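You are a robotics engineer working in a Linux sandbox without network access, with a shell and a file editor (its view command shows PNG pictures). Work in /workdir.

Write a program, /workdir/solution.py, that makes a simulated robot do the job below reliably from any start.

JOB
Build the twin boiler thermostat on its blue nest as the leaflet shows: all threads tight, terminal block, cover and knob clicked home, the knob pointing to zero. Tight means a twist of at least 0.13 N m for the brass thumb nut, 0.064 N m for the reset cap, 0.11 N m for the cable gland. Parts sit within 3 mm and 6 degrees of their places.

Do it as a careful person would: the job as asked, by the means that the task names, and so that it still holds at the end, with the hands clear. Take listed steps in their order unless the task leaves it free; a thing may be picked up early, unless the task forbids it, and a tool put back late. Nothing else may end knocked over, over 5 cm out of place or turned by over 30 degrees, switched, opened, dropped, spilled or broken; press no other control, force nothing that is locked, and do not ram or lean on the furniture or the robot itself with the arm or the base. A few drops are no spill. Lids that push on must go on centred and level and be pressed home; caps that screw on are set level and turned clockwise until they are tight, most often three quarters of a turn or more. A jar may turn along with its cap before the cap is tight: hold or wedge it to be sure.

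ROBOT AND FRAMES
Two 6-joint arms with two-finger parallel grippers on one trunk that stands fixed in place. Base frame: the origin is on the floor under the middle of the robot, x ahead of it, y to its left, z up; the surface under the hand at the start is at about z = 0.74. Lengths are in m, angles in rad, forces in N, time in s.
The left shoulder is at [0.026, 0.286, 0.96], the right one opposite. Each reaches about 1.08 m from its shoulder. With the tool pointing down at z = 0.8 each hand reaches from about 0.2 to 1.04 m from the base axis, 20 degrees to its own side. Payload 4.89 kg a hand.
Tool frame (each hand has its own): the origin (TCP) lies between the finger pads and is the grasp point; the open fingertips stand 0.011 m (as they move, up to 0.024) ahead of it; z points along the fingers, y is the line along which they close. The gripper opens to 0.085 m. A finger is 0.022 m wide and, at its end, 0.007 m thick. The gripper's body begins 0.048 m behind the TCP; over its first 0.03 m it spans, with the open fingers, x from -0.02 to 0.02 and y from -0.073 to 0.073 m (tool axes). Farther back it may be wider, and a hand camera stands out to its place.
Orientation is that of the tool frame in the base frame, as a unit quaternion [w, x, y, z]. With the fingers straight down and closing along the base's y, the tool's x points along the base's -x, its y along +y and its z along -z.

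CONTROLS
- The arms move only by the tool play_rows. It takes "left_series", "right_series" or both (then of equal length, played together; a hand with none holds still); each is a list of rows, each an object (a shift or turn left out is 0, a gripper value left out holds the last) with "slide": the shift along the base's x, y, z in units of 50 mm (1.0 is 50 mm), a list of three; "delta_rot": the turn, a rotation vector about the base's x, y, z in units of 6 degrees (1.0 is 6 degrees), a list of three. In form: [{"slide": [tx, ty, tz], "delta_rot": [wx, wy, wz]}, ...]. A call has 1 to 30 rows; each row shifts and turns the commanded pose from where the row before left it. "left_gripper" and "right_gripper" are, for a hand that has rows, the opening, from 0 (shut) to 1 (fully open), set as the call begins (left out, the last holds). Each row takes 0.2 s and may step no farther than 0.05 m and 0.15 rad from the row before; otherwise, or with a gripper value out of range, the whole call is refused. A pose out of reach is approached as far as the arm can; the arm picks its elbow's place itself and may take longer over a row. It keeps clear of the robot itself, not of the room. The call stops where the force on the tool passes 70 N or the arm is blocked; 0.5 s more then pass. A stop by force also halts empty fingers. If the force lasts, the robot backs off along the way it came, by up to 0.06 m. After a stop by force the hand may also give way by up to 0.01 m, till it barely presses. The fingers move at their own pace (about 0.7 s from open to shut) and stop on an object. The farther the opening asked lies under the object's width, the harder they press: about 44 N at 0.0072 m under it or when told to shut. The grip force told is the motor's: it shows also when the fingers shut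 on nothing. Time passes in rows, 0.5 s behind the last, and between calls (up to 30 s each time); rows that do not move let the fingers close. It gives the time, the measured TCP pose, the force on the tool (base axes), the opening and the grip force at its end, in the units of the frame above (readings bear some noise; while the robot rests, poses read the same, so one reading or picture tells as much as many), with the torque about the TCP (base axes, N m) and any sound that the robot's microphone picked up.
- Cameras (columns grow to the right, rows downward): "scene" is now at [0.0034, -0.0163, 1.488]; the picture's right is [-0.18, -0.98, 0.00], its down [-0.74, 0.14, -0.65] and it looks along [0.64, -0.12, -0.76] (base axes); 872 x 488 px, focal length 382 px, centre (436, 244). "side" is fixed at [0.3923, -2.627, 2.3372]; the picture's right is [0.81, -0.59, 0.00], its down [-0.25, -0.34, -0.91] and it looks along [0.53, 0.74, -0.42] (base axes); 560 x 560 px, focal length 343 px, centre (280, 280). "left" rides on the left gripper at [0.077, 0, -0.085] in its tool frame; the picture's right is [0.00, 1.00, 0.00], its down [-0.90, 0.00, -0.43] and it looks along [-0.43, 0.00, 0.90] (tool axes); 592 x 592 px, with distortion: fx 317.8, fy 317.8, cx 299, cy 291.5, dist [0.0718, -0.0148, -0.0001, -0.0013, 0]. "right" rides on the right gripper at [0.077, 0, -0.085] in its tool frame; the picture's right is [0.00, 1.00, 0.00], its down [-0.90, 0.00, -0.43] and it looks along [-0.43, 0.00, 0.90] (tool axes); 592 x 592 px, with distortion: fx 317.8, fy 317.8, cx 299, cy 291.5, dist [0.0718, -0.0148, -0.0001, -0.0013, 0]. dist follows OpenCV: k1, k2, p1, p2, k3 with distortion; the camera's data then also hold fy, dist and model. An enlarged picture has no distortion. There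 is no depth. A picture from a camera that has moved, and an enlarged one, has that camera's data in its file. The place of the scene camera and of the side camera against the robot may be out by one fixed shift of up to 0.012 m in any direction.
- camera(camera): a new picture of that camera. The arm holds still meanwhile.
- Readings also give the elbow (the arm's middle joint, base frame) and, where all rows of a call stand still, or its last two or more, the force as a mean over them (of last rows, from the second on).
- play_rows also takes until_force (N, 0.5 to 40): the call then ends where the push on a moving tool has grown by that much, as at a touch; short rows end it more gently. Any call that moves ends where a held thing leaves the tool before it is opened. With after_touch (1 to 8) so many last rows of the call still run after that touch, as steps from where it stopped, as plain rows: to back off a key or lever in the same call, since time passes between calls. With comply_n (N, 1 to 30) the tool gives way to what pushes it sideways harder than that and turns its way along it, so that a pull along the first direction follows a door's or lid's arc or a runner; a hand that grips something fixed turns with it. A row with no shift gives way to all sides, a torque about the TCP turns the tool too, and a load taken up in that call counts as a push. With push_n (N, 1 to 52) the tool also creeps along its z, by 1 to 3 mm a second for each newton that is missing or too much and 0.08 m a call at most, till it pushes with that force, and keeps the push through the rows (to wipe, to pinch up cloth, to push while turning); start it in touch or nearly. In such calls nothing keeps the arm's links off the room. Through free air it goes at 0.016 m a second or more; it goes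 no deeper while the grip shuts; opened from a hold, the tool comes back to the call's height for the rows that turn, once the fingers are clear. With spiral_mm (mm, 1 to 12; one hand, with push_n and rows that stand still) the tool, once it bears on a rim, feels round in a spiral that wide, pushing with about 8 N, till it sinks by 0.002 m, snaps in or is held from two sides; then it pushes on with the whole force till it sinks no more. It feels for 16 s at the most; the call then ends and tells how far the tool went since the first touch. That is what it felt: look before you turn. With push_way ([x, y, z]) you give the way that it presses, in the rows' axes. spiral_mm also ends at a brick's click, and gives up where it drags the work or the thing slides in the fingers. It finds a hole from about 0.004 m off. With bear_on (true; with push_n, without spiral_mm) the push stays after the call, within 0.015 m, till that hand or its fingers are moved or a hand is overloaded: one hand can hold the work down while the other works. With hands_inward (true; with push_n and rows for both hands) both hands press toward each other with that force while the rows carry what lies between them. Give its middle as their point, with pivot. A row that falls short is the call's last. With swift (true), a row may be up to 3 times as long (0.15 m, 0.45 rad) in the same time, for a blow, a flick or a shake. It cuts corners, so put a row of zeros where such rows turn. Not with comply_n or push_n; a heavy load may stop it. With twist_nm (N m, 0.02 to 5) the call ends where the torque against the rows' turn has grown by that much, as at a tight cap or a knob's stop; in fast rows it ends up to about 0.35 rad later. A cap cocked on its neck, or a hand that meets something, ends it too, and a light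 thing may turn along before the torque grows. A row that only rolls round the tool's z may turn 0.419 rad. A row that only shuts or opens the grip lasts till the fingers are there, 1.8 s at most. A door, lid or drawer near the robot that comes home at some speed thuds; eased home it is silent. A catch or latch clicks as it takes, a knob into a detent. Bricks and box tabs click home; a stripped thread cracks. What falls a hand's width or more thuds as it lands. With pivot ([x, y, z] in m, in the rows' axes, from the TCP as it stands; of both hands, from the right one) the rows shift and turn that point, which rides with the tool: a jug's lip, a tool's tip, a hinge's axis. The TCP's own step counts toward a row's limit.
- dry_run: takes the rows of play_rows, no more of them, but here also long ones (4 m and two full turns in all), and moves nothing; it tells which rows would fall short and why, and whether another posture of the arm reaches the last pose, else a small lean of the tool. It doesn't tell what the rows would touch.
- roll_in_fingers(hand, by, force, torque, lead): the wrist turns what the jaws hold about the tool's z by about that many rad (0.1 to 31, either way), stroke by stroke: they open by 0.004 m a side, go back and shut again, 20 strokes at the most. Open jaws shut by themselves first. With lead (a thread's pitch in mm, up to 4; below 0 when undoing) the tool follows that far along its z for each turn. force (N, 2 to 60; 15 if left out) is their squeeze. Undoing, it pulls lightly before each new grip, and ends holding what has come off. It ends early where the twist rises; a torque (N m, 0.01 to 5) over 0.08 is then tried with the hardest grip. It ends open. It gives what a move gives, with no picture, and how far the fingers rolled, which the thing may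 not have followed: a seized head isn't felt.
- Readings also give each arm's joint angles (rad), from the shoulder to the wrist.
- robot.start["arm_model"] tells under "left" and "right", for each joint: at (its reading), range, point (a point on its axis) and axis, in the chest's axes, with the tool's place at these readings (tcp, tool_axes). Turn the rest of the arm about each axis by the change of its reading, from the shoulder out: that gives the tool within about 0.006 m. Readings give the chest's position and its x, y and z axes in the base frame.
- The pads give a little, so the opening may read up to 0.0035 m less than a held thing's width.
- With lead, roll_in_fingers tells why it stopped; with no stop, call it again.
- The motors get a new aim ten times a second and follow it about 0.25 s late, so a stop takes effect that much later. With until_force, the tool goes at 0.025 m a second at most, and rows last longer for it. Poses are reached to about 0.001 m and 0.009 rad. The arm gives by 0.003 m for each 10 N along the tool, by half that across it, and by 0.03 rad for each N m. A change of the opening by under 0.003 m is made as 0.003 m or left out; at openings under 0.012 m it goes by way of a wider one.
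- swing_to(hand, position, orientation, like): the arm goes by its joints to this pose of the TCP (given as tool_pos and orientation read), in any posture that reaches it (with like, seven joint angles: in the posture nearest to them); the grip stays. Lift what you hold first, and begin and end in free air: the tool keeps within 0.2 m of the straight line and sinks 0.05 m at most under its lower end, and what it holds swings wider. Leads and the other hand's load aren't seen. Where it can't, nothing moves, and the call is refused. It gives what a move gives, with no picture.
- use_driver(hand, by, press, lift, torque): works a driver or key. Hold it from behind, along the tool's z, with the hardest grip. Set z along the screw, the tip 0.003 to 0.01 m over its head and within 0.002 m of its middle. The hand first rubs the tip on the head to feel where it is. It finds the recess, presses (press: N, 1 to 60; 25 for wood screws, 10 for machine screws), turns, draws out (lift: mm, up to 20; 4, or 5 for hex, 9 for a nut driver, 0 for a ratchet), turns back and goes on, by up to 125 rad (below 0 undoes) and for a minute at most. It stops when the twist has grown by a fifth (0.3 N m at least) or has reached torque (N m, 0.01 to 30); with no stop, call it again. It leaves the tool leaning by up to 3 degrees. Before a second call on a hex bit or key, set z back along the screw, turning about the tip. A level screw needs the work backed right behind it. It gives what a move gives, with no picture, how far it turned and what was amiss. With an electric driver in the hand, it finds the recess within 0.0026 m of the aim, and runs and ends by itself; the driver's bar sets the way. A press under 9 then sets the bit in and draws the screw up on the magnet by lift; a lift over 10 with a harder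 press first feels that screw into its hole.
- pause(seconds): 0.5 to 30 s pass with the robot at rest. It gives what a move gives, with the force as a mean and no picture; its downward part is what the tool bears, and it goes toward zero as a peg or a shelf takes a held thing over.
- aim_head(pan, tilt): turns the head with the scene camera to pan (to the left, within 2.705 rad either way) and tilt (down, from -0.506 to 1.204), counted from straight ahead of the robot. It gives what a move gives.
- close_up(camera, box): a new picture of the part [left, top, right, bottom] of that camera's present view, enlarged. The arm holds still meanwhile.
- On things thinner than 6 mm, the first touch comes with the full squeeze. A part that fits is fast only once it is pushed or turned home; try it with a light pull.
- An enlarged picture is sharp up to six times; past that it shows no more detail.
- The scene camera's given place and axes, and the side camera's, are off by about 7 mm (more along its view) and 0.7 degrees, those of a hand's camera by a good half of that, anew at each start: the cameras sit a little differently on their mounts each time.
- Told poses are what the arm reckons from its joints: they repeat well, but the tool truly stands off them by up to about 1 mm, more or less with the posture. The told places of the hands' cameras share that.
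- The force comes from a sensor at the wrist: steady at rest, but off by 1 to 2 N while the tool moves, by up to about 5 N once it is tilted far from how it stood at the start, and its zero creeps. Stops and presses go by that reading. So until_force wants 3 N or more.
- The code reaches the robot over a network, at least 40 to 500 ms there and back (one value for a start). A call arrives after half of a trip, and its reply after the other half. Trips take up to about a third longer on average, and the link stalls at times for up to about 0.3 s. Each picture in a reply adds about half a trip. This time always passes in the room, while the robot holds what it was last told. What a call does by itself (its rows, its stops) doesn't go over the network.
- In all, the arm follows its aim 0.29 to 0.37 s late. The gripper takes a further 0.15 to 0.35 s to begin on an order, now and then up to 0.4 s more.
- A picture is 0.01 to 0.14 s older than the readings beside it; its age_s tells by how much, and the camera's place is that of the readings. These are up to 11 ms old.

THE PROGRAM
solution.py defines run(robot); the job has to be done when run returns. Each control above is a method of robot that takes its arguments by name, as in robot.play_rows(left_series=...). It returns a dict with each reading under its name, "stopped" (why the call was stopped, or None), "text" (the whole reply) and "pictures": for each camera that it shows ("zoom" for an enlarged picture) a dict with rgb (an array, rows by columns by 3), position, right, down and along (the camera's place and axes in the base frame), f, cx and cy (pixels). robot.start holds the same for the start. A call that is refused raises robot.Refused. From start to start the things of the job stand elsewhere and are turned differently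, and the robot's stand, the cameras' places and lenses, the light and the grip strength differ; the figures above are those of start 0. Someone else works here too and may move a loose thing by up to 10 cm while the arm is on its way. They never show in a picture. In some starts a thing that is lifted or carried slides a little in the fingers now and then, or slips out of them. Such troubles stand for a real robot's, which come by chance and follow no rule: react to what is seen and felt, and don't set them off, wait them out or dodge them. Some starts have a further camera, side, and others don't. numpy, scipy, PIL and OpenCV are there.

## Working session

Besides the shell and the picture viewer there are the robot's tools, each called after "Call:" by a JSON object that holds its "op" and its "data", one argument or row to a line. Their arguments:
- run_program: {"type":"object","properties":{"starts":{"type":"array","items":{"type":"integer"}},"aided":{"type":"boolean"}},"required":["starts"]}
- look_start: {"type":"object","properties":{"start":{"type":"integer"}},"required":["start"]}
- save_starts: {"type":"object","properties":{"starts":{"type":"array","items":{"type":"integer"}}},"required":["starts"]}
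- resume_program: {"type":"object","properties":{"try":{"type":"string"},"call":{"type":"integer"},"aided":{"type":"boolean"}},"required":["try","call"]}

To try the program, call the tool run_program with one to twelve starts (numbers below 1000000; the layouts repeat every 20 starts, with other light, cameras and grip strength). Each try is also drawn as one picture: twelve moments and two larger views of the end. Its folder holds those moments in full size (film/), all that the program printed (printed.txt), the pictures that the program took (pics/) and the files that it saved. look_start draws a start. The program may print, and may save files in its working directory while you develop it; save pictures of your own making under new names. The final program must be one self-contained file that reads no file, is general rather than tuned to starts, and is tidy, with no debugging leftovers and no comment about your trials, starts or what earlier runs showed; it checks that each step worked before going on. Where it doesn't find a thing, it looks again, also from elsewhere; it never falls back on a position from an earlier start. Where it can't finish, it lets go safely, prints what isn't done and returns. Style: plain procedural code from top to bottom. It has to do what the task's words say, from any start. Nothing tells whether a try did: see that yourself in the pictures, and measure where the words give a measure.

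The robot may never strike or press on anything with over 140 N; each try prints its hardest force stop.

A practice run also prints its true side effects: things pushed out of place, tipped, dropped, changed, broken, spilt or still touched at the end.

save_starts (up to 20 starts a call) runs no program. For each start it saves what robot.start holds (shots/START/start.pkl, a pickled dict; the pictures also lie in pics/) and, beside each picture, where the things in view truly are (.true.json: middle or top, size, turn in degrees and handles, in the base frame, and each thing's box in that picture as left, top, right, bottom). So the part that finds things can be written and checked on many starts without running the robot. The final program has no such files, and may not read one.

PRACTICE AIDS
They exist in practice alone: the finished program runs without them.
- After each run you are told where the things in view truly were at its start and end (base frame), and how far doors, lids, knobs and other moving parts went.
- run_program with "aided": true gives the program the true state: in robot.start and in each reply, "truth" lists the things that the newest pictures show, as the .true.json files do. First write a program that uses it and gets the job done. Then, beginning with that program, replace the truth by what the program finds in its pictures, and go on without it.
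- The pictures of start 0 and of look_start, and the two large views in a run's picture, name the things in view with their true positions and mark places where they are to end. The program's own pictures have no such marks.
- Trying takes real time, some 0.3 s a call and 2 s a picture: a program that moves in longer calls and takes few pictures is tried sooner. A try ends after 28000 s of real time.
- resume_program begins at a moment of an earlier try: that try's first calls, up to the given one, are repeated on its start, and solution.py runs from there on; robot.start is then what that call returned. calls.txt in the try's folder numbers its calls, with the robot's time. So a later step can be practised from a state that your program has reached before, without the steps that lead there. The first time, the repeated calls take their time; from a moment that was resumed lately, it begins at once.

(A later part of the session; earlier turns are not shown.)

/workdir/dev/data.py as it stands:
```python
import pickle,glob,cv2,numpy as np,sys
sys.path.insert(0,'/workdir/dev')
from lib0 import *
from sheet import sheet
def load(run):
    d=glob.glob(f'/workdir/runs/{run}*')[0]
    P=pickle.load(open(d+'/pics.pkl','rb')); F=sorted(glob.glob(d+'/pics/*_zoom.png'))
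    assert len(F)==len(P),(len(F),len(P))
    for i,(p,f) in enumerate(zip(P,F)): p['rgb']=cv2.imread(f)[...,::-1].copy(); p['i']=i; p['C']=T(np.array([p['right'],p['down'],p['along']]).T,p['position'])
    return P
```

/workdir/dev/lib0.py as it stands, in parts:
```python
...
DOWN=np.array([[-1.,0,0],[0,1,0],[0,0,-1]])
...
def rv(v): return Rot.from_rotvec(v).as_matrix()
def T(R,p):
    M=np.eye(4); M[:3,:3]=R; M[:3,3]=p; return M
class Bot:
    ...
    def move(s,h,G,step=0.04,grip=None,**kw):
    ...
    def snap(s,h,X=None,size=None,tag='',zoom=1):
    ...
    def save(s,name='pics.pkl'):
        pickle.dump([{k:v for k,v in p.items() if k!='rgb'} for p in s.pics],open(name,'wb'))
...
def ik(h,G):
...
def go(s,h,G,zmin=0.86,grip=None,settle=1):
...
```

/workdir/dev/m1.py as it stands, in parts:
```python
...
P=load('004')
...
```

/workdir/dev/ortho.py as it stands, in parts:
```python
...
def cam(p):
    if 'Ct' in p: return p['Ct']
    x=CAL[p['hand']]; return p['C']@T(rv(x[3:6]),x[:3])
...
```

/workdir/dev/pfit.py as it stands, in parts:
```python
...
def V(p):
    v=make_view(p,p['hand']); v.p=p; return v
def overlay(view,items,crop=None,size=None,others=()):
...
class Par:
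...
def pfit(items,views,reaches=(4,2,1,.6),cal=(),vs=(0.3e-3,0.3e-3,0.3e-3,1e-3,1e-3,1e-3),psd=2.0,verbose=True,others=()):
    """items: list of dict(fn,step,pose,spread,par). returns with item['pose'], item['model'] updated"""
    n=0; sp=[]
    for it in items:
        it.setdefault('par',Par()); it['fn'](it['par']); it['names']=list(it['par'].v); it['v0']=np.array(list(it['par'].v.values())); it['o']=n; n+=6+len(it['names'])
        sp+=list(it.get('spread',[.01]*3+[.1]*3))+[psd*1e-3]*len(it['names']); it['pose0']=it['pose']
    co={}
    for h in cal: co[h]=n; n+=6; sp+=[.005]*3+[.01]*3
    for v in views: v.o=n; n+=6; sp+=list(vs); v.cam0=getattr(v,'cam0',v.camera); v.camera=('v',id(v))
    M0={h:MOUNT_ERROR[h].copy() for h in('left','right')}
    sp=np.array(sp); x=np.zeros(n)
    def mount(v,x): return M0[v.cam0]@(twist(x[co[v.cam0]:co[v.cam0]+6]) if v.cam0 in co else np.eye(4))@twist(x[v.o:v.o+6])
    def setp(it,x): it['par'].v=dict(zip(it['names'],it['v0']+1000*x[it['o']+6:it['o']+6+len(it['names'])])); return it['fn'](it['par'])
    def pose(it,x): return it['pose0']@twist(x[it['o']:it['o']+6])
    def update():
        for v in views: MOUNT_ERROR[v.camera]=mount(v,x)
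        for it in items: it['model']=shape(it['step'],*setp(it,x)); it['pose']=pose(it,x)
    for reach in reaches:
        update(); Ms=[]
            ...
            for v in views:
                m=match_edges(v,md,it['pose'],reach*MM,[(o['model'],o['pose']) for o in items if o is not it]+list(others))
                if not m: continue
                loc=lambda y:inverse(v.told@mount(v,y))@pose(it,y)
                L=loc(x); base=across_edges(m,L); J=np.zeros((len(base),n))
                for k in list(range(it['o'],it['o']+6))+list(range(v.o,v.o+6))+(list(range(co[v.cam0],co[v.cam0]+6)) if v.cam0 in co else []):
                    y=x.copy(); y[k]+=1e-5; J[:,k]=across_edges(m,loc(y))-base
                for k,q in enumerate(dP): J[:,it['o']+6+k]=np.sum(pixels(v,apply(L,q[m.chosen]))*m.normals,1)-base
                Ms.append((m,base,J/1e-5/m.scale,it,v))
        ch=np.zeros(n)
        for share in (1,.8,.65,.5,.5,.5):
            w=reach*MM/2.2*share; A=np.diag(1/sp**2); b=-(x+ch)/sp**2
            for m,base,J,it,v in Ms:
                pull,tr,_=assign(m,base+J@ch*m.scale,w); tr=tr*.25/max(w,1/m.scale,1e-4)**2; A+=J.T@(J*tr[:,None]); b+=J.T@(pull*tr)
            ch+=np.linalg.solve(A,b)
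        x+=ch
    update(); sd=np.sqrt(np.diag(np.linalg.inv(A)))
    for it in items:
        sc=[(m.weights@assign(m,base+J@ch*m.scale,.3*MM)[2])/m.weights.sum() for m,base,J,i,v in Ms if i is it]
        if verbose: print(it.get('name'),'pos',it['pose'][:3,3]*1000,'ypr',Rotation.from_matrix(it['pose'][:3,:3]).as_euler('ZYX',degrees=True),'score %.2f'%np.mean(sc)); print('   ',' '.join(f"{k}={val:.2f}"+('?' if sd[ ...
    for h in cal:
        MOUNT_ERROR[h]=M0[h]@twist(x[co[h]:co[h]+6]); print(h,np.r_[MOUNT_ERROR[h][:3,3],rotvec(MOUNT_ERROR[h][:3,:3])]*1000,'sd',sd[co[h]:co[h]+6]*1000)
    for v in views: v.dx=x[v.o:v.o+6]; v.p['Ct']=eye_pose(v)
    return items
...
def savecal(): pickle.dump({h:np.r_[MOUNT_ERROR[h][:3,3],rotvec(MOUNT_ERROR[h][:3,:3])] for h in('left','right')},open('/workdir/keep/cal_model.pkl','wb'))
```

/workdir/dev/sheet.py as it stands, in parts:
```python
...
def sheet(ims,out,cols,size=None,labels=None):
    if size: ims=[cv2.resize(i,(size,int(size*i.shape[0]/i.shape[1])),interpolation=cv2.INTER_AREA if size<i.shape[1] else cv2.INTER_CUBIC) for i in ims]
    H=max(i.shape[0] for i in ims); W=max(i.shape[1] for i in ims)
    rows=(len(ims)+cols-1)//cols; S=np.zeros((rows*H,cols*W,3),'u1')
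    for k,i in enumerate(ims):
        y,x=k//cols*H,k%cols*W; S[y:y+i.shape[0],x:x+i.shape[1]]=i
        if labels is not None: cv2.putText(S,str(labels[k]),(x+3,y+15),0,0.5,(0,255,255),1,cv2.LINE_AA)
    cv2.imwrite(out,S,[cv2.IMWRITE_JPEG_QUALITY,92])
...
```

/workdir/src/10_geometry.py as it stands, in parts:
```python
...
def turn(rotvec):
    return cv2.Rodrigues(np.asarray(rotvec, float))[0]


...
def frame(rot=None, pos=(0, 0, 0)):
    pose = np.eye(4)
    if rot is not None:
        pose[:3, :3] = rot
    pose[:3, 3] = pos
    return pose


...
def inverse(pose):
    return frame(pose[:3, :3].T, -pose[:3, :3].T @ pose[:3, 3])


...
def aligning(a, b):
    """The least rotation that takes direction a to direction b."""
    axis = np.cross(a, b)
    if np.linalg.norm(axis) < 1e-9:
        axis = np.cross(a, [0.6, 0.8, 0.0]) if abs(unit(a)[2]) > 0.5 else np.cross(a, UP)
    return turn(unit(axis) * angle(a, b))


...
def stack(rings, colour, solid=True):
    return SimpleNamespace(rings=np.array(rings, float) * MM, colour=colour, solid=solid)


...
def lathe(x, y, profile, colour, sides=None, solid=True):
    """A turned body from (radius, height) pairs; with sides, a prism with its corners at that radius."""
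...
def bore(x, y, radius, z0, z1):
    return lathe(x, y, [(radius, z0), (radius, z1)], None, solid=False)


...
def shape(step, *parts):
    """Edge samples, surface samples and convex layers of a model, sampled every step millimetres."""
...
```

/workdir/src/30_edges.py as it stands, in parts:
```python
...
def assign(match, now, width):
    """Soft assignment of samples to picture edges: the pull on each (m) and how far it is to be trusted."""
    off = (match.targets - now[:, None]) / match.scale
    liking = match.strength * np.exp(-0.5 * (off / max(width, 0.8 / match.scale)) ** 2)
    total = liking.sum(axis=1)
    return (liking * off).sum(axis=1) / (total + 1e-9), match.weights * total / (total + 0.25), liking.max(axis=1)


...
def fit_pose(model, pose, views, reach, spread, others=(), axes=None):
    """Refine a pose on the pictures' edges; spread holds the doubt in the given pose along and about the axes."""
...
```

View /workdir/view/s.jpg

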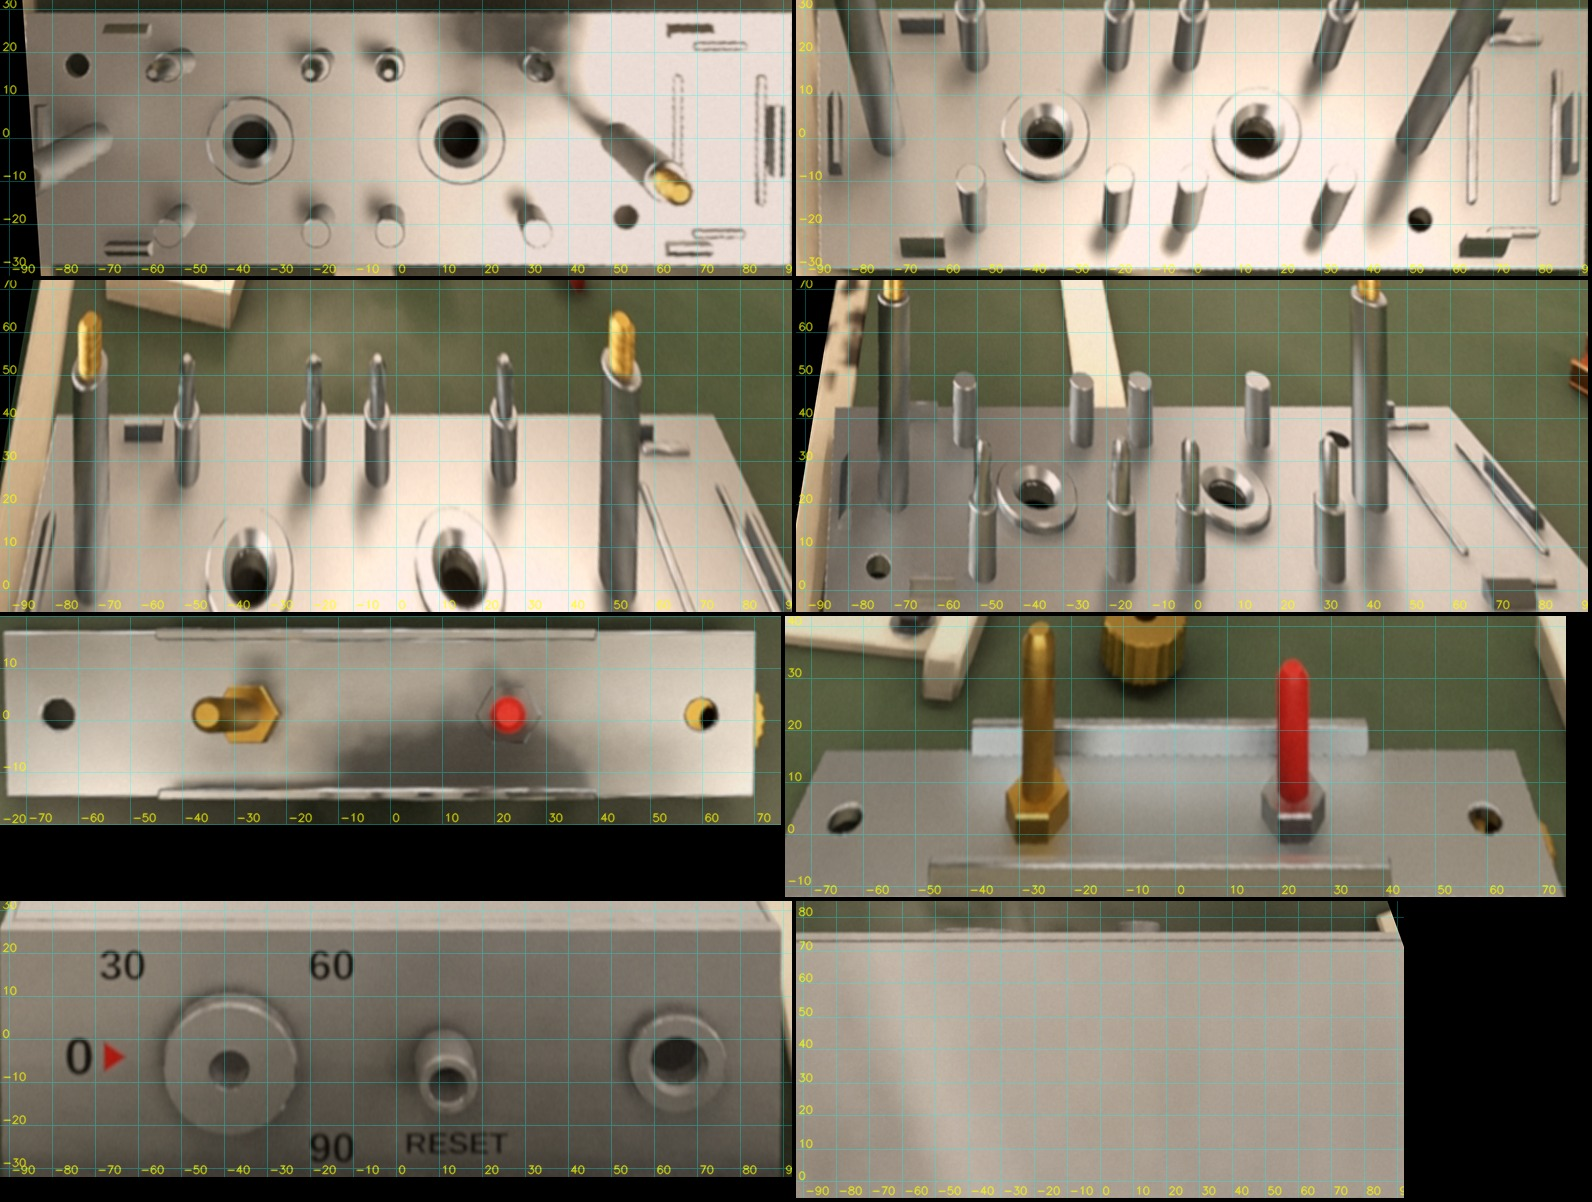

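```bash
cd /workdir/dev; cat > m3.py <<'EOF'
from pfit import *
from m1 import nest,rack,P
S=pickle.load(open('/workdir/keep/S.pkl','rb'))
def pose(c,yaw,pitch,roll,mid): 
    R=Rotation.from_euler('ZYX',[yaw,pitch,roll],degrees=True).as_matrix(); return frame(R,np.array(c)-R@np.array(mid)*MM)
def chassis(p):
    t=p('t',4); L=[box(-88,88,-29,29,0,t,'steel'),bore(p('x1',-78),p('y1',17.5),p('hr',3),0,t),bore(p('x2',51),p('y2',-18.5),p('hr',3),0,t)]
    for c in (p('c1',-37),p('c2',12)):
        L+=[rod(c,0,p('br',10),t,p('bz',7),'steel'),bore(c,0,p('fr',6.3),p('bz',7)-.2,p('bz',7))]
        for s in(-1,1):
            x=c+s*p('dx',16.5); y=p('dy',18.5)
            L+=[rod(x,-y,p('sr',3.2),t,p('sz',19),'steel'),rod(x,y,p('sr',3.2),t,p('sz',19),'steel'),lathe(x,y,[(p('pr',2),p('sz',19)),(p('pr',2),p('pz',31)),(.9,p('pt',34))],'steel')]
    for x in (p('p1',-73.5),p('p2',49)):
        L+=[rod(x,0,p('qr',4),t,p('qz',52),'steel'),lathe(x,0,[(p('tr',2.5),p('qz',52)),(p('tr',2.5),p('tz',63)),(1.2,66)],'brass')]
    L+=[box(x-.8,x+.8,-15,15,t,p('rz',5.5),'steel') for x in (p('r1',63.5),p('r2',82.5))]+[box(p('r3',67),p('r4',79),s*p('ry',22)-.8,s*p('ry',22)+.8,t,p('rz',5.5),'steel') for s in (-1,1)]
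    return L
def bridge(p):
    t=p('t',2.4); w=p('w',15.5)
    return [box(-70,70,-w,w,0,t,'steel')]+[bore(s*p('hx',61.5),0,p('hr',3),0,t) for s in(-1,1)]+[box(-p('fx',42),p('fx',42),a,b,t,p('fz',8),'steel') for a,b in((-w,-p('fi',13.7)),(p('fi',13.7),w))]+[
     rod(p('x1',-26),0,p('nr',6.2),t,p('nz',6.5),'brass',6),lathe(p('x1',-26),0,[(p('sr',3),p('nz',6.5)),(p('sr',3),p('sz',34)),(1.8,37)],'brass'),
     rod(p('x2',24.5),0,p('nr',6.2),t,p('nz',6.5),'steel',6),lathe(p('x2',24.5),0,[(p('rr',3),p('nz',6.5)),(p('rr',3),p('rz',28)),(1.8,p('rt',31))],'red')]
def cover(p):
    t=p('t',69)
    return [box(-88,88,-29,29,0,t,'grey'),rod(p('x1',-38.5),0,p('r1',15),t,p('z1',72),'grey'),bore(p('x1',-38.5),0,p('h1',4.5),t,p('z1',72)),
      rod(p('x2',12),0,p('r2',6.3),t,77,'grey'),bore(p('x2',12),0,p('h2',4.2),t,77),rod(p('x3',65),0,p('r3',11),t,p('z3',71),'grey'),bore(p('x3',65),0,p('h3',6.5),t,p('z3',71))]
def deck(p):
    t=p('t',10); L=[box(-22,22,-24,24,0,t,'cream'),bore(0,0,p('cr',3),0,t)]
    for s in(-1,1):
        x=s*p('px',16.5); c=s*p('kx',12)
        L+=[bore(s*p('hx',16.5),p('hy',18.5),p('hr',2.5),0,t),rod(x,0,p('br',3.8),t,p('bz',19),'cream'),box(c-p('kw',3.5),c+p('kw',3.5),p('k0',-22),p('k1',-11),t,t+.8,'brass'),rod(c,(p('k0',-22)+p('k1',-11))/2,2.5,t+.8,p('kz',12.5),'dark')]
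    return L+[lathe(-p('px',16.5),0,[(p('pr',2),p('bz',19)),(p('pr',2),p('z1',24)),(.9,p('z2',27))],'steel'),lathe(p('px',16.5),0,[(p('pr',2),p('bz',19)),(p('pr',2),p('z3',28)),(.9,31)],'green')]
def blade(p):
    w,t,i,h=p('w',8.5),p('t',1.6),p('i',7.2),p('h',9)
    return [box(-22,22,-w,w,0,t,'copper'),box(-22,22,-w,-i,t,h,'copper'),box(-22,22,i,w,t,h,'copper'),rod(0,0,p('rr',3),t,p('rz',2.8),'steel')]+[bore(s*p('hx',16.5),0,p('hr',2.8),0,t) for s in(-1,1)]
def pin(p): return [lathe(0,0,[(1.2,0),(p('r',2.4),p('z0',2)),(p('r',2.4),p('z',12.5))],'red'),rod(0,0,p('R',6),p('z',12.5),p('h',21),'red')]
def terminal(p): return [box(-p('w',7.5),p('w',7.5),-20,20,0,p('h',14),'blue',1)]+[rod(0,k*p('d',5),p('r',3.3),p('h',14),p('h',14)+.6,'dark') for k in(-3,-1,1,3)]
def sensor(p): return [lathe(0,0,[(1.3,0),(p('br',3.5),p('b0',3)),(p('br',3.5),p('b1',35)),(p('cr',1.5),p('b2',38)),(p('cr',1.5),p('n0',56))],'copper'),lathe(0,0,[(p('nq',2.5),p('n0',56)),(p('nr',4),p('n1',59)),(p('nr',4),p('d0',65))],'brass'),rod(0,0,18,p('d0',65),p('d1',73),'steel'),rod(0,0,p('tr',3.3),p('d1',73),76,'steel')]
def gland(p): return [lathe(0,0,[(p('t0',4.5),0),(p('tr',5.7),1.5),(p('tr',5.7),p('h0',7))],'white'),rod(0,0,p('hr',13),p('h0',7),p('h1',13),'white',6),rod(0,0,p('nr',9),p('h1',13),p('d0',15),'white'),lathe(0,0,[(p('dr',11.3),p('d0',15)),(p('dr',11.3),p('d1',25)),(p('er',7.5),p('d2',31))],'white'),bore(0,0,p('br',3.5),p('d1',25),p('d2',31))]
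def knob(p): return [rod(0,0,p('r',14),0,p('h',20),'dark'),box(p('x0',2),p('x1',15),-p('w',1.2),p('w',1.2),p('h',20)-.2,p('h2',20.6),'white'),box(13.5,p('x1',15),-p('w',1.2),p('w',1.2),p('z0',1),p('h',20)-.2,'white')]
def cap(p): return [rod(0,0,p('r',10.3),0,p('h',16),'red')]
def nut(p): return [rod(0,0,p('r',10),p('z0',1),p('h',11),'brass'),bore(0,0,p('b',3),p('z0',1),p('h',11))]
def bezel(p): return [rod(0,0,22,0,p('h',8),'steel'),bore(0,0,p('b',15.7),0,p('h',8))]
def spring(p): return [rod(0,0,p('r',5),0,p('h',14),'green'),bore(0,0,p('b',3.4),0,p('h',14))]
F=[.001]*3+[.003,.003,.03]; G=[.004]*3+[.1]*3
tags={}
for q in P: tags.setdefault(q['hand'][0]+q['tag'],[]).append(q['i'])
def sens(c,az):
    R=aligning(UP,[np.cos(az)*np.sin(np.radians(77)),np.sin(az)*np.sin(np.radians(77)),np.cos(np.radians(77))]); return frame(R,np.array(c)-R@[0,0,.038])
def gl(az,tilt,spin):
    R=aligning(UP,[np.cos(az)*np.sin(tilt),np.sin(az)*np.sin(tilt),np.cos(tilt)])@turn([0,0,spin]); return frame(R,np.array([.636,-.372,.756])-R@[0,0,.016])
I=[dict(name='nest',fn=nest,step=2,pose=frame(turn([0,0,-np.pi/2]),(.671,-.1005,.74)),spread=[.003,.003,.0002,.001,.001,.01],ids=tags['rnest']+tags['lnest']),
 dict(name='rack',fn=rack,step=2,pose=frame(turn([0,0,-np.pi/2]),(.748,.151,.74)),spread=[.005,.005,.0002,.001,.001,.01],ids=tags['lrack']),
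 dict(name='chassis',fn=chassis,step=1.5,pose=S['chassis'],spread=G,ids=tags['lchassis']),
 dict(name='bridge',fn=bridge,step=1.5,pose=S['bridge'],spread=G,ids=tags['rbridge']),
 dict(name='cover',fn=cover,step=2,pose=pose([.754,-.277,.769],-161,0,90,[0,0,38.5]),spread=[.0005]*3+[.005]*3,ids=tags['rcover']),
 dict(name='deck',fn=deck,step=1,pose=pose([.513,.284,.74],158,0,0,[0,0,0]),ids=tags['ldeck']),
 dict(name='blade',fn=blade,step=1,pose=pose([.749,.347,.74],-154,0,0,[0,0,0]),ids=tags['lblade']),
 dict(name='pin',fn=pin,step=.7,pose=pose([.642,.251,.74],0,0,0,[0,0,0]),ids=tags['lpin']),
 dict(name='terminal',fn=terminal,step=1,pose=pose([.786,-.403,.74],20,0,0,[0,0,0]),ids=tags['rterminal']),
 dict(name='sensor',fn=sensor,step=1,pose=sens([.8,-.14,.751],np.radians(-157)),spread=G,ids=tags['rsensor']),
 dict(name='gland',fn=gland,step=1,pose=gl(-1.7,2.1,0),spread=[.004]*3+[.3]*3,ids=tags['rgland']),
 dict(name='knob',fn=knob,step=1,pose=pose([.602,-.501,.74],103,0,0,[0,0,0]),ids=tags['rknob']),
 dict(name='cap',fn=cap,step=1,pose=pose([.547,-.197,.74],0,0,0,[0,0,0]),spread=[.003,.003,.0002,.002,.002,.03],ids=tags['rcap']),
 dict(name='nut',fn=nut,step=1,pose=pose([.545,-.027,.74],0,0,0,[0,0,0]),ids=tags['rnut']),
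 dict(name='bezel',fn=bezel,step=1,pose=pose([.693,-.434,.74],0,0,0,[0,0,0]),ids=tags['rbezel']),
 dict(name='spring',fn=spring,step=.7,pose=pose([.578,-.326,.74],0,0,0,[0,0,0]),ids=tags['rspring'])]
for it in I: it.setdefault('spread',[.0004,.0004,.0002,.002,.002,.03]); it['par']=Par()
if __name__=='__main__':
    VV={i:V(P[i]) for it in I for i in it['ids']}
    g=I[10]; vs=[VV[i] for i in g['ids']]; m=shape(1,*gland(Par()))
    g['pose'],s=max((fit_pose(m,gl(a,t,s),vs,5*MM,[.005]*3+[.3]*3) for a in(-1.8,-1.55) for t in (1.9,2.15) for s in (0,.35,.7)),key=lambda r:r[1]); print(s)
    g=I[9]; g['pose'],s=fit_pose(shape(1,*sensor(Par())),g['pose'],[VV[i] for i in g['ids']],6*MM,[.005]*3+[.1]*3); print(s)
    pfit(I,list(VV.values()),(5,3,1.5,.8,.6),cal=('left','right'),psd=1.0)
    savecal(); pickle.dump({it['name']:(it['pose'],it['par'].v) for it in I},open('/workdir/keep/fit1.pkl','wb'))
    print(np.std([v.dx for v in VV.values()],0)*1000)
    ims=[];lab=[]
    for it in I[1:]:
        for i in it['ids'][1:3] if it['name'] in('chassis','bridge','cover','gland','deck') else it['ids'][1:2]: ims.append(overlay(VV[i],[(it['model'],it['pose'])],True,320)); lab.append(i)
    sheet(ims,'/workdir/view/s.jpg',5,None,lab)
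EOF
sed -i 's/            for v in views:\r//' pfit.py
python3 - <<'EOF'
s=open('/workdir/dev/pfit.py').read()
s=s.replace("            for v in views:\n                m=match","            for v in views:\n                if 'ids' in it and v.p['i'] not in it['ids']: continue\n                m=match")
s=s.replace("Ms.append((m,base,J/1e-5/m.scale,it,v))","cols=np.flatnonzero(np.abs(J).sum(0)>0); m.cols=cols; Ms.append((m,base,J[:,cols]/1e-5/m.scale,it,v)); v.cache.clear()")
s=s.replace("assign(m,base+J@ch*m.scale,w)","assign(m,base+J@ch[m.cols]*m.scale,w)").replace("A+=J.T@(J*tr[:,None]); b+=J.T@(pull*tr)","A[np.ix_(m.cols,m.cols)]+=J.T@(J*tr[:,None]); b[m.cols]+=J.T@(pull*tr)").replace("assign(m,base+J@ch*m.scale,.3*MM)","assign(m,base+J@ch[m.cols]*m.scale,.3*MM)")
open('/workdir/dev/pfit.py','w').write(s)
EOF
export OMP_NUM_THREADS=1 OPENBLAS_NUM_THREADS=1; time python3 m3.py
```

```text
0.4057962796214374
0.4955082614886075
nest pos [ 670.7  -100.84  740.71] ypr [-89.98   0.02  -0.13] score 0.56
    bx=109.02 by=39.13 bz=5.45 ty=25.85 tz=69.64 a=-85.86 b=-62.53 c=38.33 d=82.13 x1=-76.38 y1=17.03 pr=2.33 pz=75.94? pt=79.04? x2=49.79 y2=-17.94 sx=100.57 sy=28.09 sr=5.40
rack pos [749.09 147.34 739.94] ypr [-90.06  -0.01   0.03] score 0.40
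    a=66.80 b=20.08 t=71.97? u=60.35? c=59.85? hx=34.00? hr=4.81?
chassis pos [557.86 178.07 748.2 ] ypr [-6.68  1.07  9.67] score 0.60
    t=3.83 x1=-75.73 y1=16.95 hr=2.68 x2=50.01 y2=-17.94 c1=-35.81 c2=12.09 br=9.42 bz=5.58 fr=4.16 dx=15.96 dy=17.98 sr=3.13 sz=19.43 pr=1.09 pz=30.94? pt=33.80 p1=-74.17 p2=47.99 qr=3.82 qz=54.02 tr=2.48 tz=64.23? r1=61.84 r2=80.88 rz=4.17 r3=66.78? r4=78.50? ry=21.25
bridge pos [496.26 -18.05 745.93] ypr [88.55 -4.99  0.1 ] score 0.70
    t=2.18 w=15.64 hx=60.07 hr=2.94 fi=15.65 fx=40.18 fz=8.16 x1=-24.03 nr=5.87 nz=7.73 sr=2.88 sz=34.73? x2=24.04 rr=2.86 rz=27.92? rt=29.81
cover pos [ 767.75 -313.9   768.12] ypr [-160.86    0.07   89.78] score 0.69
    t=71.15 x1=-36.18 r1=14.97 z1=73.49 h1=4.33 x2=12.07 r2=6.34 h2=4.00 x3=64.98 r3=9.99 z3=71.09 h3=6.02
deck pos [512.16 283.75 740.04] ypr [158.33   0.04  -0.02] score 0.83
    t=9.92 cr=2.91 px=15.99 kx=10.97 hx=15.96 hy=17.96 hr=2.32 br=3.51 bz=18.17 kw=3.00 k0=-21.92 k1=-10.90 kz=11.35 pr=1.93 z1=24.21 z2=26.08 z3=28.92
blade pos [748.08 347.28 740.21] ypr [-154.35    0.09    0.  ] score 0.73
    w=7.83 t=0.15 i=7.78 h=7.02 rr=3.01 rz=2.31 hx=15.95 hr=3.08
pin pos [641.28 250.71 739.96] ypr [-0.21 -0.02  0.01] score 0.86
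    r=2.45 z0=1.90 z=13.08 R=5.80 h=20.79
terminal pos [ 786.56 -403.54  739.83] ypr [20.16  0.02 -0.04] score 0.86
    w=8.03 h=15.79 d=4.99 r=3.32
sensor pos [ 836.22 -128.07  743.01] ypr [-50.6  -59.34  67.03] score 0.58
    br=2.47 b0=3.06? b1=35.57? cr=0.90 b2=38.43? n0=58.61 nq=2.20? nr=3.73 n1=59.80? d0=66.52 d1=73.66 tr=3.73
gland pos [ 636.38 -357.99  760.33] ypr [-14.51 -13.39 118.01] score 0.60
    t0=4.32 tr=5.41 h0=6.06 hr=12.64 h1=11.14 nr=8.92 d0=14.03 dr=11.41 d1=24.38 er=8.51 d2=29.19 br=4.32
knob pos [ 602.78 -501.56  739.83] ypr [103.35  -0.03   0.02] score 0.67
    r=14.14 h=20.81 x0=1.85 x1=15.03 w=1.34 h2=21.32 z0=0.95
cap pos [ 542.68 -197.9   739.96] ypr [ 0.03 -0.01 -0.02] score 0.81
    r=10.36 h=15.26
nut pos [545.88 -27.39 739.99] ypr [ 6.53 -0.03 -0.01] score 0.75
    r=9.84 z0=1.82? h=9.92? b=2.78
bezel pos [ 693.91 -434.82  739.94] ypr [-0.27 -0.13 -0.07] score 0.78
    h=7.11 b=15.46
spring pos [ 578.95 -326.67  740.03] ypr [-0.29 -0.01 -0.06] score 0.72
    r=4.73 h=12.89 b=3.66
left [-0.78  2.06  9.51  1.77  1.93  0.97] sd [0.21 0.19 0.14 0.67 1.   0.82]
right [ 3.75  1.53 -0.77  8.29 -4.58  1.15] sd [0.2  0.16 0.13 0.62 0.97 0.83]
[0.14 0.25 0.15 0.65 0.43 0.25]
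real	0m51.906s
user	0m47.568s
sys	0m4.370s
```

View /workdir/view/s.jpg

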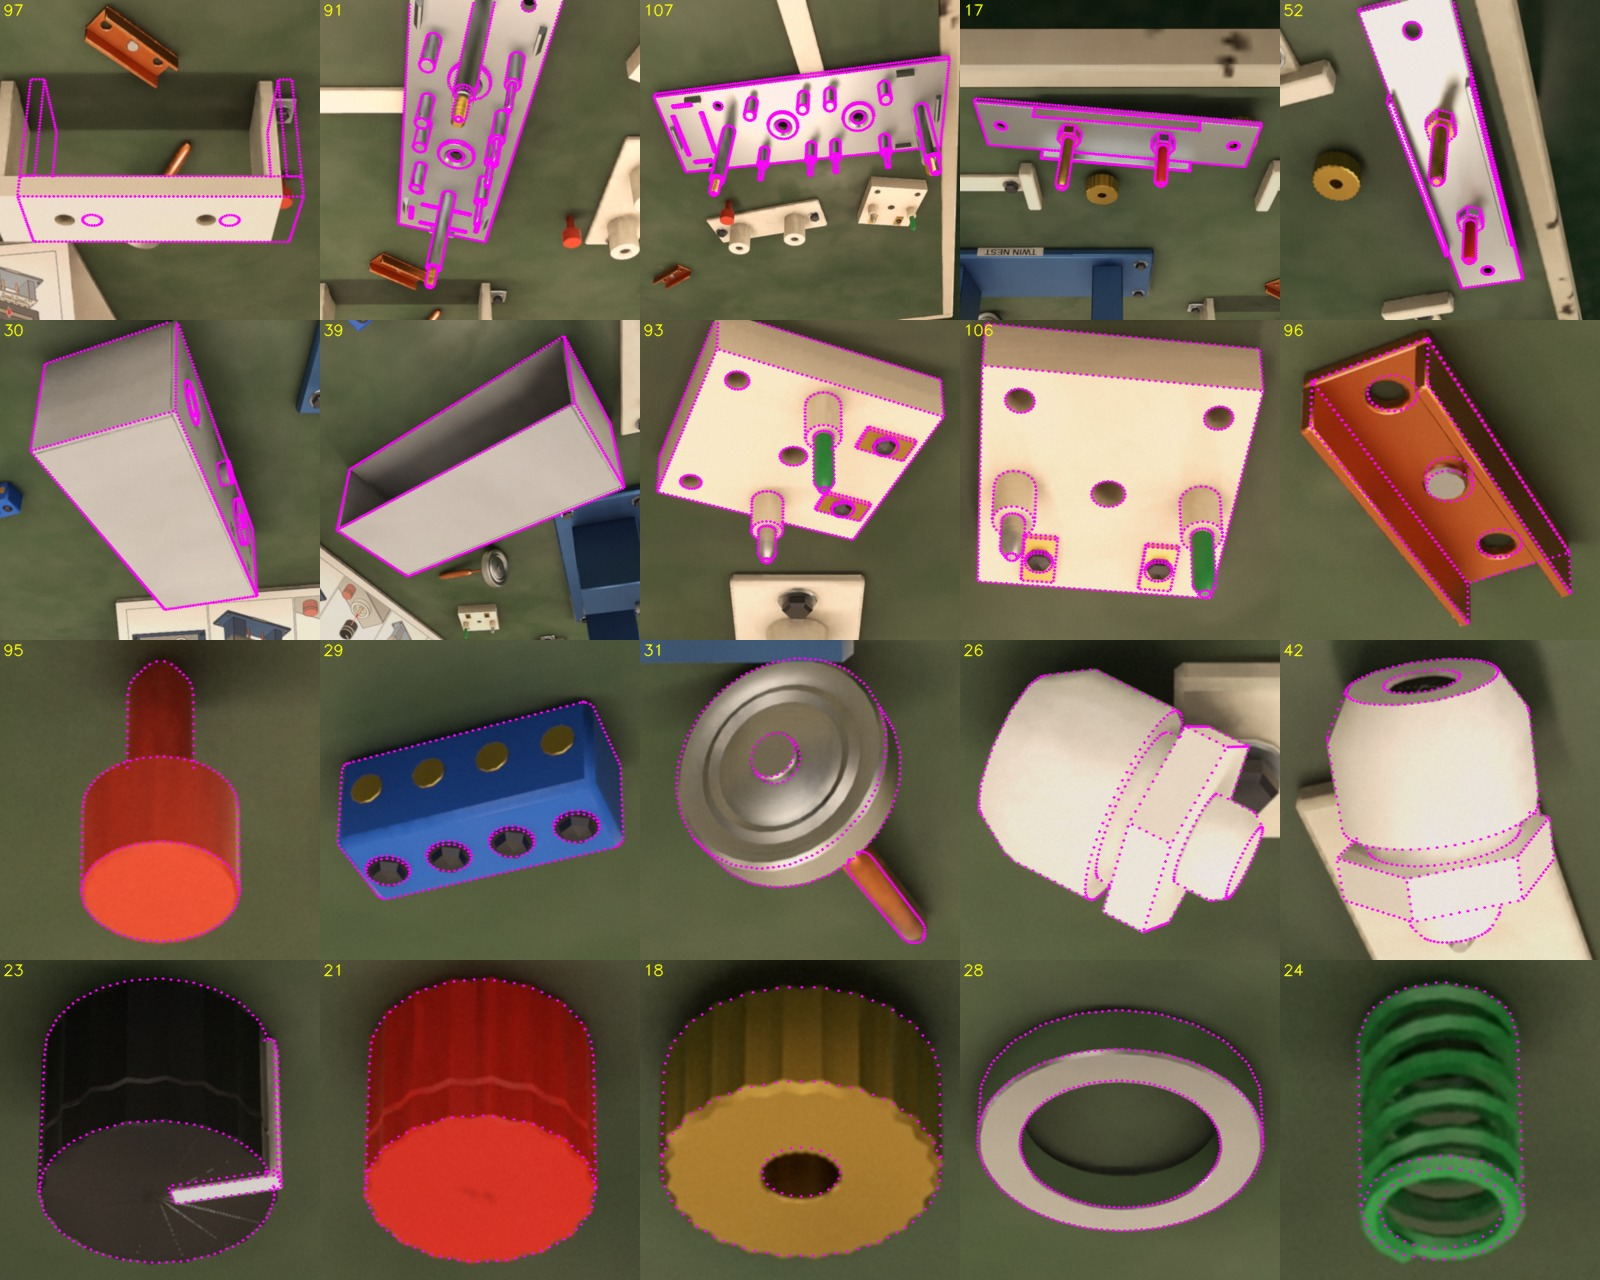

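```bash
cd /workdir/dev; cat > m4.py <<'EOF'
from pfit import *
P=load('004'); F=pickle.load(open('/workdir/keep/fit1.pkl','rb')); o=O.ortho
N=frame(turn([0,0,-np.pi/2]),(.6707,-.1008,.74))
S=F['sensor'][0]; e=(inverse(S)@O.cam(P[2]))[:3,3]; S=S@at(yaw=np.arctan2(e[1],e[0])+np.pi/2)
B=F['blade'][0]; C=F['chassis'][0]
O.stack([[o(P[87],N,'z',3,(-410,-350),(-125,-5),4),o(P[105],N,'x',-383,(-125,-5),(-5,40),4),o(P[11],N,'z',3,(295,345),(-165,-85),5),o(P[2],S,'y',0,(-22,22),(-3,80),6,5),o(P[85],B,'z',5,(-25,25),(-12,12),8,5)],
 [o(P[8],N,'z',3,(150,280),(-55,-10),5),o(P[13],N,'z',10,(-50,70),(-150,-95),4),o(P[90],N,'z',10,(-290,-160),(-165,-100),3.2)],
 [o(P[83],N,'z',72,(-350,-170),(45,110),3.5),o(P[109],C,'y',-26,(40,92),(-2,18),9,5),o(P[91],C,'x',-66,(-32,32),(-2,18),7,5)]])
EOF
python3 m4.py
```

```text
(no output)
```

View /workdir/view/s.jpg

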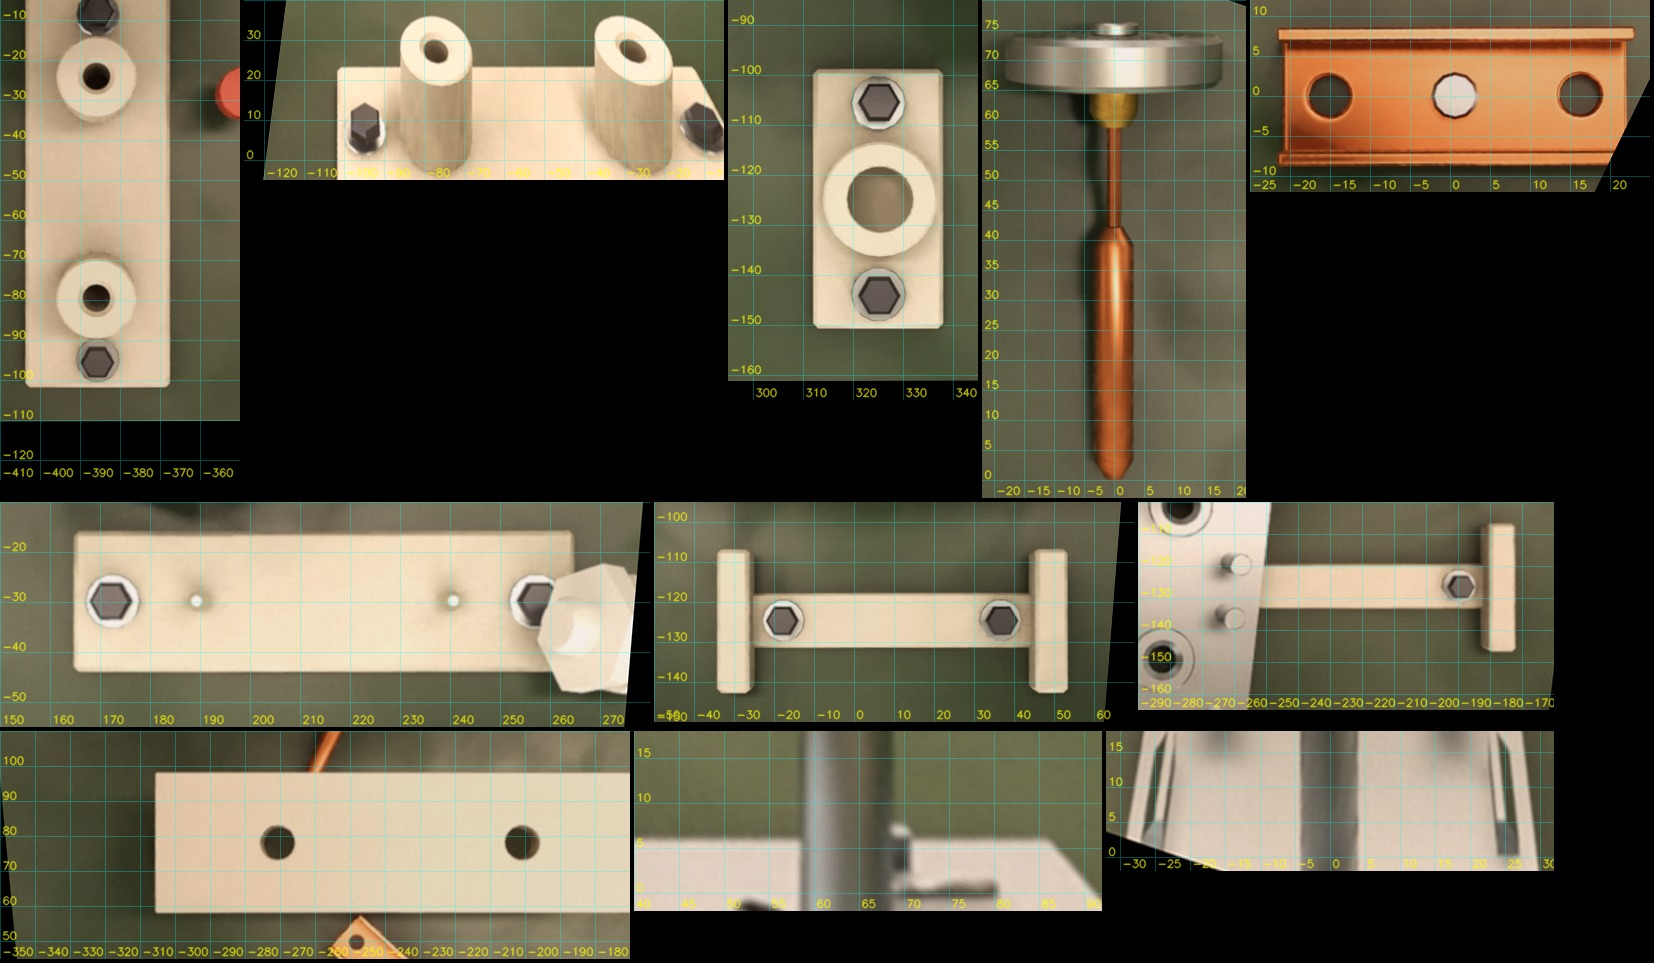

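```bash
cd /workdir/dev; cat > m5.py <<'EOF'
from m3 import *
F=pickle.load(open('/workdir/keep/fit1.pkl','rb'))
N=frame(turn([0,0,-np.pi/2]),(.6707,-.1008,.74))
fix={'chassis':dict(p1=-72,pr=2,qz=54,rz=5.2,r1=62.5,r2=81.5,fr=5.8),'bridge':dict(fi=13.8,w=15.5),'blade':dict(w=8.5,t=1.5,i=7.1,h=8.5),'sensor':dict(br=3,b0=4,b1=39.5,b2=42,cr=1.2,n0=58.6,nq=2.4,n1=61,nr=3.9),'rack':dict(a=70,b=20,t=72,u=61,c=62,hx=35,hr=5)}
for it in I:
    it['pose'],it['par'].v=F[it['name']]; it['par'].v.update(fix.get(it['name'],{}))
    if it['name']=='rack': it['pose']=N@at(-236,78,0)
def rest(p,a): return [box(-p('a',a),p('a',a),-p('w',6.5),p('w',6.5),0,p('t',3),'cream')]+[box(x0,x1,-p('b',18),p('b',18),0,p('h',10),'cream',.8) for x0,x1 in((-p('c',a+9),-p('a',a)),(p('a',a),p('c',a+9)))]
def pholder(p): return [box(-p('a',18),p('a',18),-p('b',50),p('b',50),0,p('t',3),'cream')]+[f for s in(-1,1) for f in(rod(0,s*p('y',25.5),p('r',9),p('t',3),p('h',26),'cream'),bore(0,s*p('y',25.5),p('q',3.3),10,p('h',26)))]
def gholder(p): return [box(-p('a',13),p('a',13),-p('b',26),p('b',26),0,p('t',3),'cream'),rod(0,0,p('r',11),p('t',3),p('h',11),'cream'),bore(0,0,p('q',6.4),3,p('h',11))]
def sholder(p): return [box(-p('a',50),p('a',50),-p('b',14),p('b',14),0,p('t',3),'cream')]+[lathe(s*p('x',25),0,[(p('r',2),p('t',3)),(p('r',2),p('h',6)),(1,p('h2',8))],'steel') for s in(-1,1)]
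sp=[.005,.005,.0002,.001,.001,.01]
I+=[dict(name='brest',fn=lambda p:rest(p,35),step=1,pose=N@at(9,-125,0),ids=tags['rbrest'],spread=sp),dict(name='pholder',fn=pholder,step=1,pose=N@at(-386,-52,0),ids=tags['lpholder'],spread=sp),
 dict(name='gholder',fn=gholder,step=1,pose=N@at(325,-125,0),ids=tags['rgholder'],spread=sp),dict(name='sholder',fn=sholder,step=1,pose=N@at(214,-30,0),ids=tags['rsholder'],spread=sp)]
VV={i:V(P[i]) for it in I for i in it['ids']}
for it in I[-4:]: pfit([it],[VV[i] for i in it['ids']],(3,1.5),verbose=False)
pfit(I,list(VV.values()),(1.2,.8,.6,.6),cal=('left','right'),psd=.7)
savecal(); pickle.dump({it['name']:(it['pose'],it['par'].v) for it in I},open('/workdir/keep/fit2.pkl','wb'))
for it in I[1:2]+I[-4:]: print(it['name'],(inverse(I[0]['pose'])@it['pose'])[:3,3]*1000)
EOF
export OMP_NUM_THREADS=1 OPENBLAS_NUM_THREADS=1; python3 m5.py | grep -v '^\(pin\|cap\|bezel\|spring\|knob\) pos'; cd ..; cat > solution.py <<'EOF'
import sys,os; sys.path.insert(0,'/workdir/dev')
from lib0 import *
def run(robot):
    b=Bot(robot); t0=time.time()
    def grip(h,g):
        b.last=robot.play_rows(**{h+'_series':[{}],h+'_gripper':g/0.085}); return b.last
    def aim(h,X,eye,down):
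        z=np.array(X)-eye; z/=np.linalg.norm(z); y=np.cross(down,z); y/=np.linalg.norm(y)
        return T(np.array([y,np.cross(z,y),z]).T@rv([-.3,0,0]),eye)@np.linalg.inv(b.cam[h])
    b.go('left',T(DOWN,[0.6,0.1,1.0]))
    G=aim('right',[0.6,0.1,1.08],np.array([0.42,-0.27,1.12]),np.array([0,0,1.])); print(ik('right',G)); b.go('right',G)
    for yaw in (np.arctan2(.37,.18),np.arctan2(.37,.18)-np.pi/2):
        print(b.go('left',T(rv([0,0,yaw])@DOWN,[0.6,0.1,1.0])))
        for g in (0.085,0.04,0.0):
            r=grip('left',g); print(g,r['left_finger_gap'],r['left_gripper_force'],r['t'])
            p=b.snap('right',[0.6,0.1,1.07],0.26); p['other']=b.pose('left'); p['ogap']=r['left_finger_gap']
            if yaw>0: b.snap('left')
        p=b.snap('right',[0.6,0.1,1.15],0.5); p['other']=b.pose('left'); p['ogap']=0
    b.save()
    b.go('right',T(DOWN,[0.45,-0.62,1.1]))
    b.go('left',T(DOWN,[0.62,0.42,0.85]))
    for g in (0.085,0.06,0.04,0.02,0.0):
        grip('left',g); b.move('left',T(DOWN,[0.62,0.42,0.772])); ta=b.last['t']
        r=b.move('left',T(DOWN,[0.62,0.42,0.745]),step=0.002,until_force=4)
        r2=robot.pause(seconds=0.5)
        print(g,r['left_finger_gap'],r['left_tool_pos'],r['left_ft_force'],r2['left_tool_pos'],r2['left_ft_force'],r['t']-ta)
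        b.move('left',T(DOWN,[0.62,0.42,0.78]))
    print(r['text']); print({k:v for k,v in r.items() if k!='text'}.keys())
    r=robot.camera(camera='left'); print(r.keys(),r['text'][:100])
EOF
```

```text
nest pos [ 670.25 -100.89  740.53] ypr [-90.01   0.02  -0.08] score 0.59
    bx=108.62 by=39.60 bz=6.75 ty=25.89 tz=70.81 a=-85.76 b=-62.45 c=38.20 d=81.77 x1=-76.30 y1=16.99 pr=2.45 pz=76.06? pt=79.76 x2=49.77 y2=-18.01 sx=100.25 sy=28.12 sr=5.41
rack pos [749.17 134.76 740.05] ypr [-89.99   0.     0.03] score 0.75
    a=69.85 b=20.03 t=71.57 u=59.95 c=62.02 hx=34.96 hr=4.84
chassis pos [557.83 178.02 748.21] ypr [-6.68  1.07  9.67] score 0.64
    t=3.81 x1=-75.66 y1=16.96 hr=2.68 x2=49.97 y2=-17.91 c1=-35.81 c2=12.08 br=9.34 bz=7.02 fr=6.18 dx=15.95 dy=17.96 sr=3.13 sz=19.48 pr=1.91 pz=31.50? pt=33.82 p1=-71.67 p2=47.98 qr=3.85 qz=54.22 tr=2.49 tz=64.79 r1=61.88 r2=80.88 rz=4.27 r3=66.72? r4=78.17? ry=21.19
bridge pos [496.28 -18.11 745.92] ypr [88.52 -4.99 -0.04] score 0.67
    t=2.19 w=15.60 hx=60.03 hr=2.94 fi=13.59 fx=39.95 fz=8.27 x1=-24.03 nr=5.83 nz=7.85 sr=2.88 sz=34.90? x2=24.04 rr=2.85 rz=27.92? rt=29.79
cover pos [ 767.99 -314.02  767.89] ypr [-160.87    0.06   89.72] score 0.70
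    t=71.23 x1=-36.06 r1=14.98 z1=73.62 h1=4.29 x2=12.11 r2=6.37 h2=3.96 x3=65.12 r3=9.73 z3=71.08 h3=5.86
deck pos [512.04 283.7  740.04] ypr [158.31   0.04  -0.01] score 0.83
    t=9.91 cr=2.91 px=15.98 kx=10.96 hx=15.96 hy=17.96 hr=2.32 br=3.51 bz=18.16 kw=3.00 k0=-21.92 k1=-10.90 kz=11.35 pr=1.93 z1=24.22 z2=26.05 z3=29.02
blade pos [747.97 347.02 740.49] ypr [-154.16    0.03   -0.02] score 0.80
    w=8.52 t=0.07 i=7.07 h=7.24 rr=2.58 rz=2.15 hx=16.08 hr=2.73
    r=2.45 z0=1.90 z=13.09 R=5.80 h=20.79
terminal pos [ 786.72 -403.7   739.7 ] ypr [20.14  0.03 -0.06] score 0.86
    w=8.03 h=15.81 d=4.99 r=3.32
sensor pos [ 836.33 -128.12  743.19] ypr [-50.87 -59.22  67.26] score 0.59
    br=2.45 b0=3.95? b1=39.03? cr=0.89 b2=41.76? n0=58.75 nq=2.45? nr=3.77 n1=60.83? d0=66.57 d1=73.71 tr=3.74
gland pos [ 636.38 -358.09  760.41] ypr [-14.53 -13.38 118.06] score 0.59
    t0=4.40 tr=5.41 h0=5.99 hr=12.63 h1=11.07 nr=8.92 d0=13.95 dr=11.41 d1=24.27 er=8.54 d2=29.09 br=4.40
    r=14.15 h=20.86 x0=1.87 x1=15.07 w=1.34 h2=21.39 z0=1.00
    r=10.36 h=15.27
nut pos [546.04 -27.48 739.99] ypr [ 5.93 -0.07 -0.03] score 0.75
    r=9.83 z0=1.85 h=9.95 b=2.77
    h=7.10 b=15.46
    r=4.77 h=12.90 b=3.66
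brest pos [ 545.85 -110.6   739.85] ypr [-90.01  -0.06   0.03] score 0.84
    a=35.96 w=7.12 t=2.06 c=44.10 b=18.08 h=9.70
pholder pos [619.22 284.62 740.51] ypr [-90.    -0.     0.04] score 0.81
    a=18.12 b=50.09 t=2.09 y=24.98 r=8.97 h=24.45 q=3.04
gholder pos [ 545.93 -425.78  740.2 ] ypr [-90.    -0.04   0.06] score 0.82
    a=13.14 b=26.20 t=1.04 r=11.03 h=9.68 q=6.34
sholder pos [ 640.9  -315.85  740.11] ypr [-90.    -0.04   0.12] score 0.74
    a=50.21 b=14.18 t=2.14 x=25.08 r=1.96 h=6.40? h2=8.13
left [-0.69  2.04  9.53  1.76  1.24  0.87] sd [0.19 0.16 0.14 0.57 0.88 0.73]
right [ 3.65  1.65 -0.69  8.68 -4.52  1.63] sd [0.18 0.14 0.13 0.53 0.87 0.74]
rack [-235.66   78.86   -0.45]
brest [   9.75 -124.4    -0.84]
pholder [-385.5   -51.13   -0.22]
gholder [ 324.92 -124.25   -0.39]
sholder [214.98 -29.3   -0.38]
```

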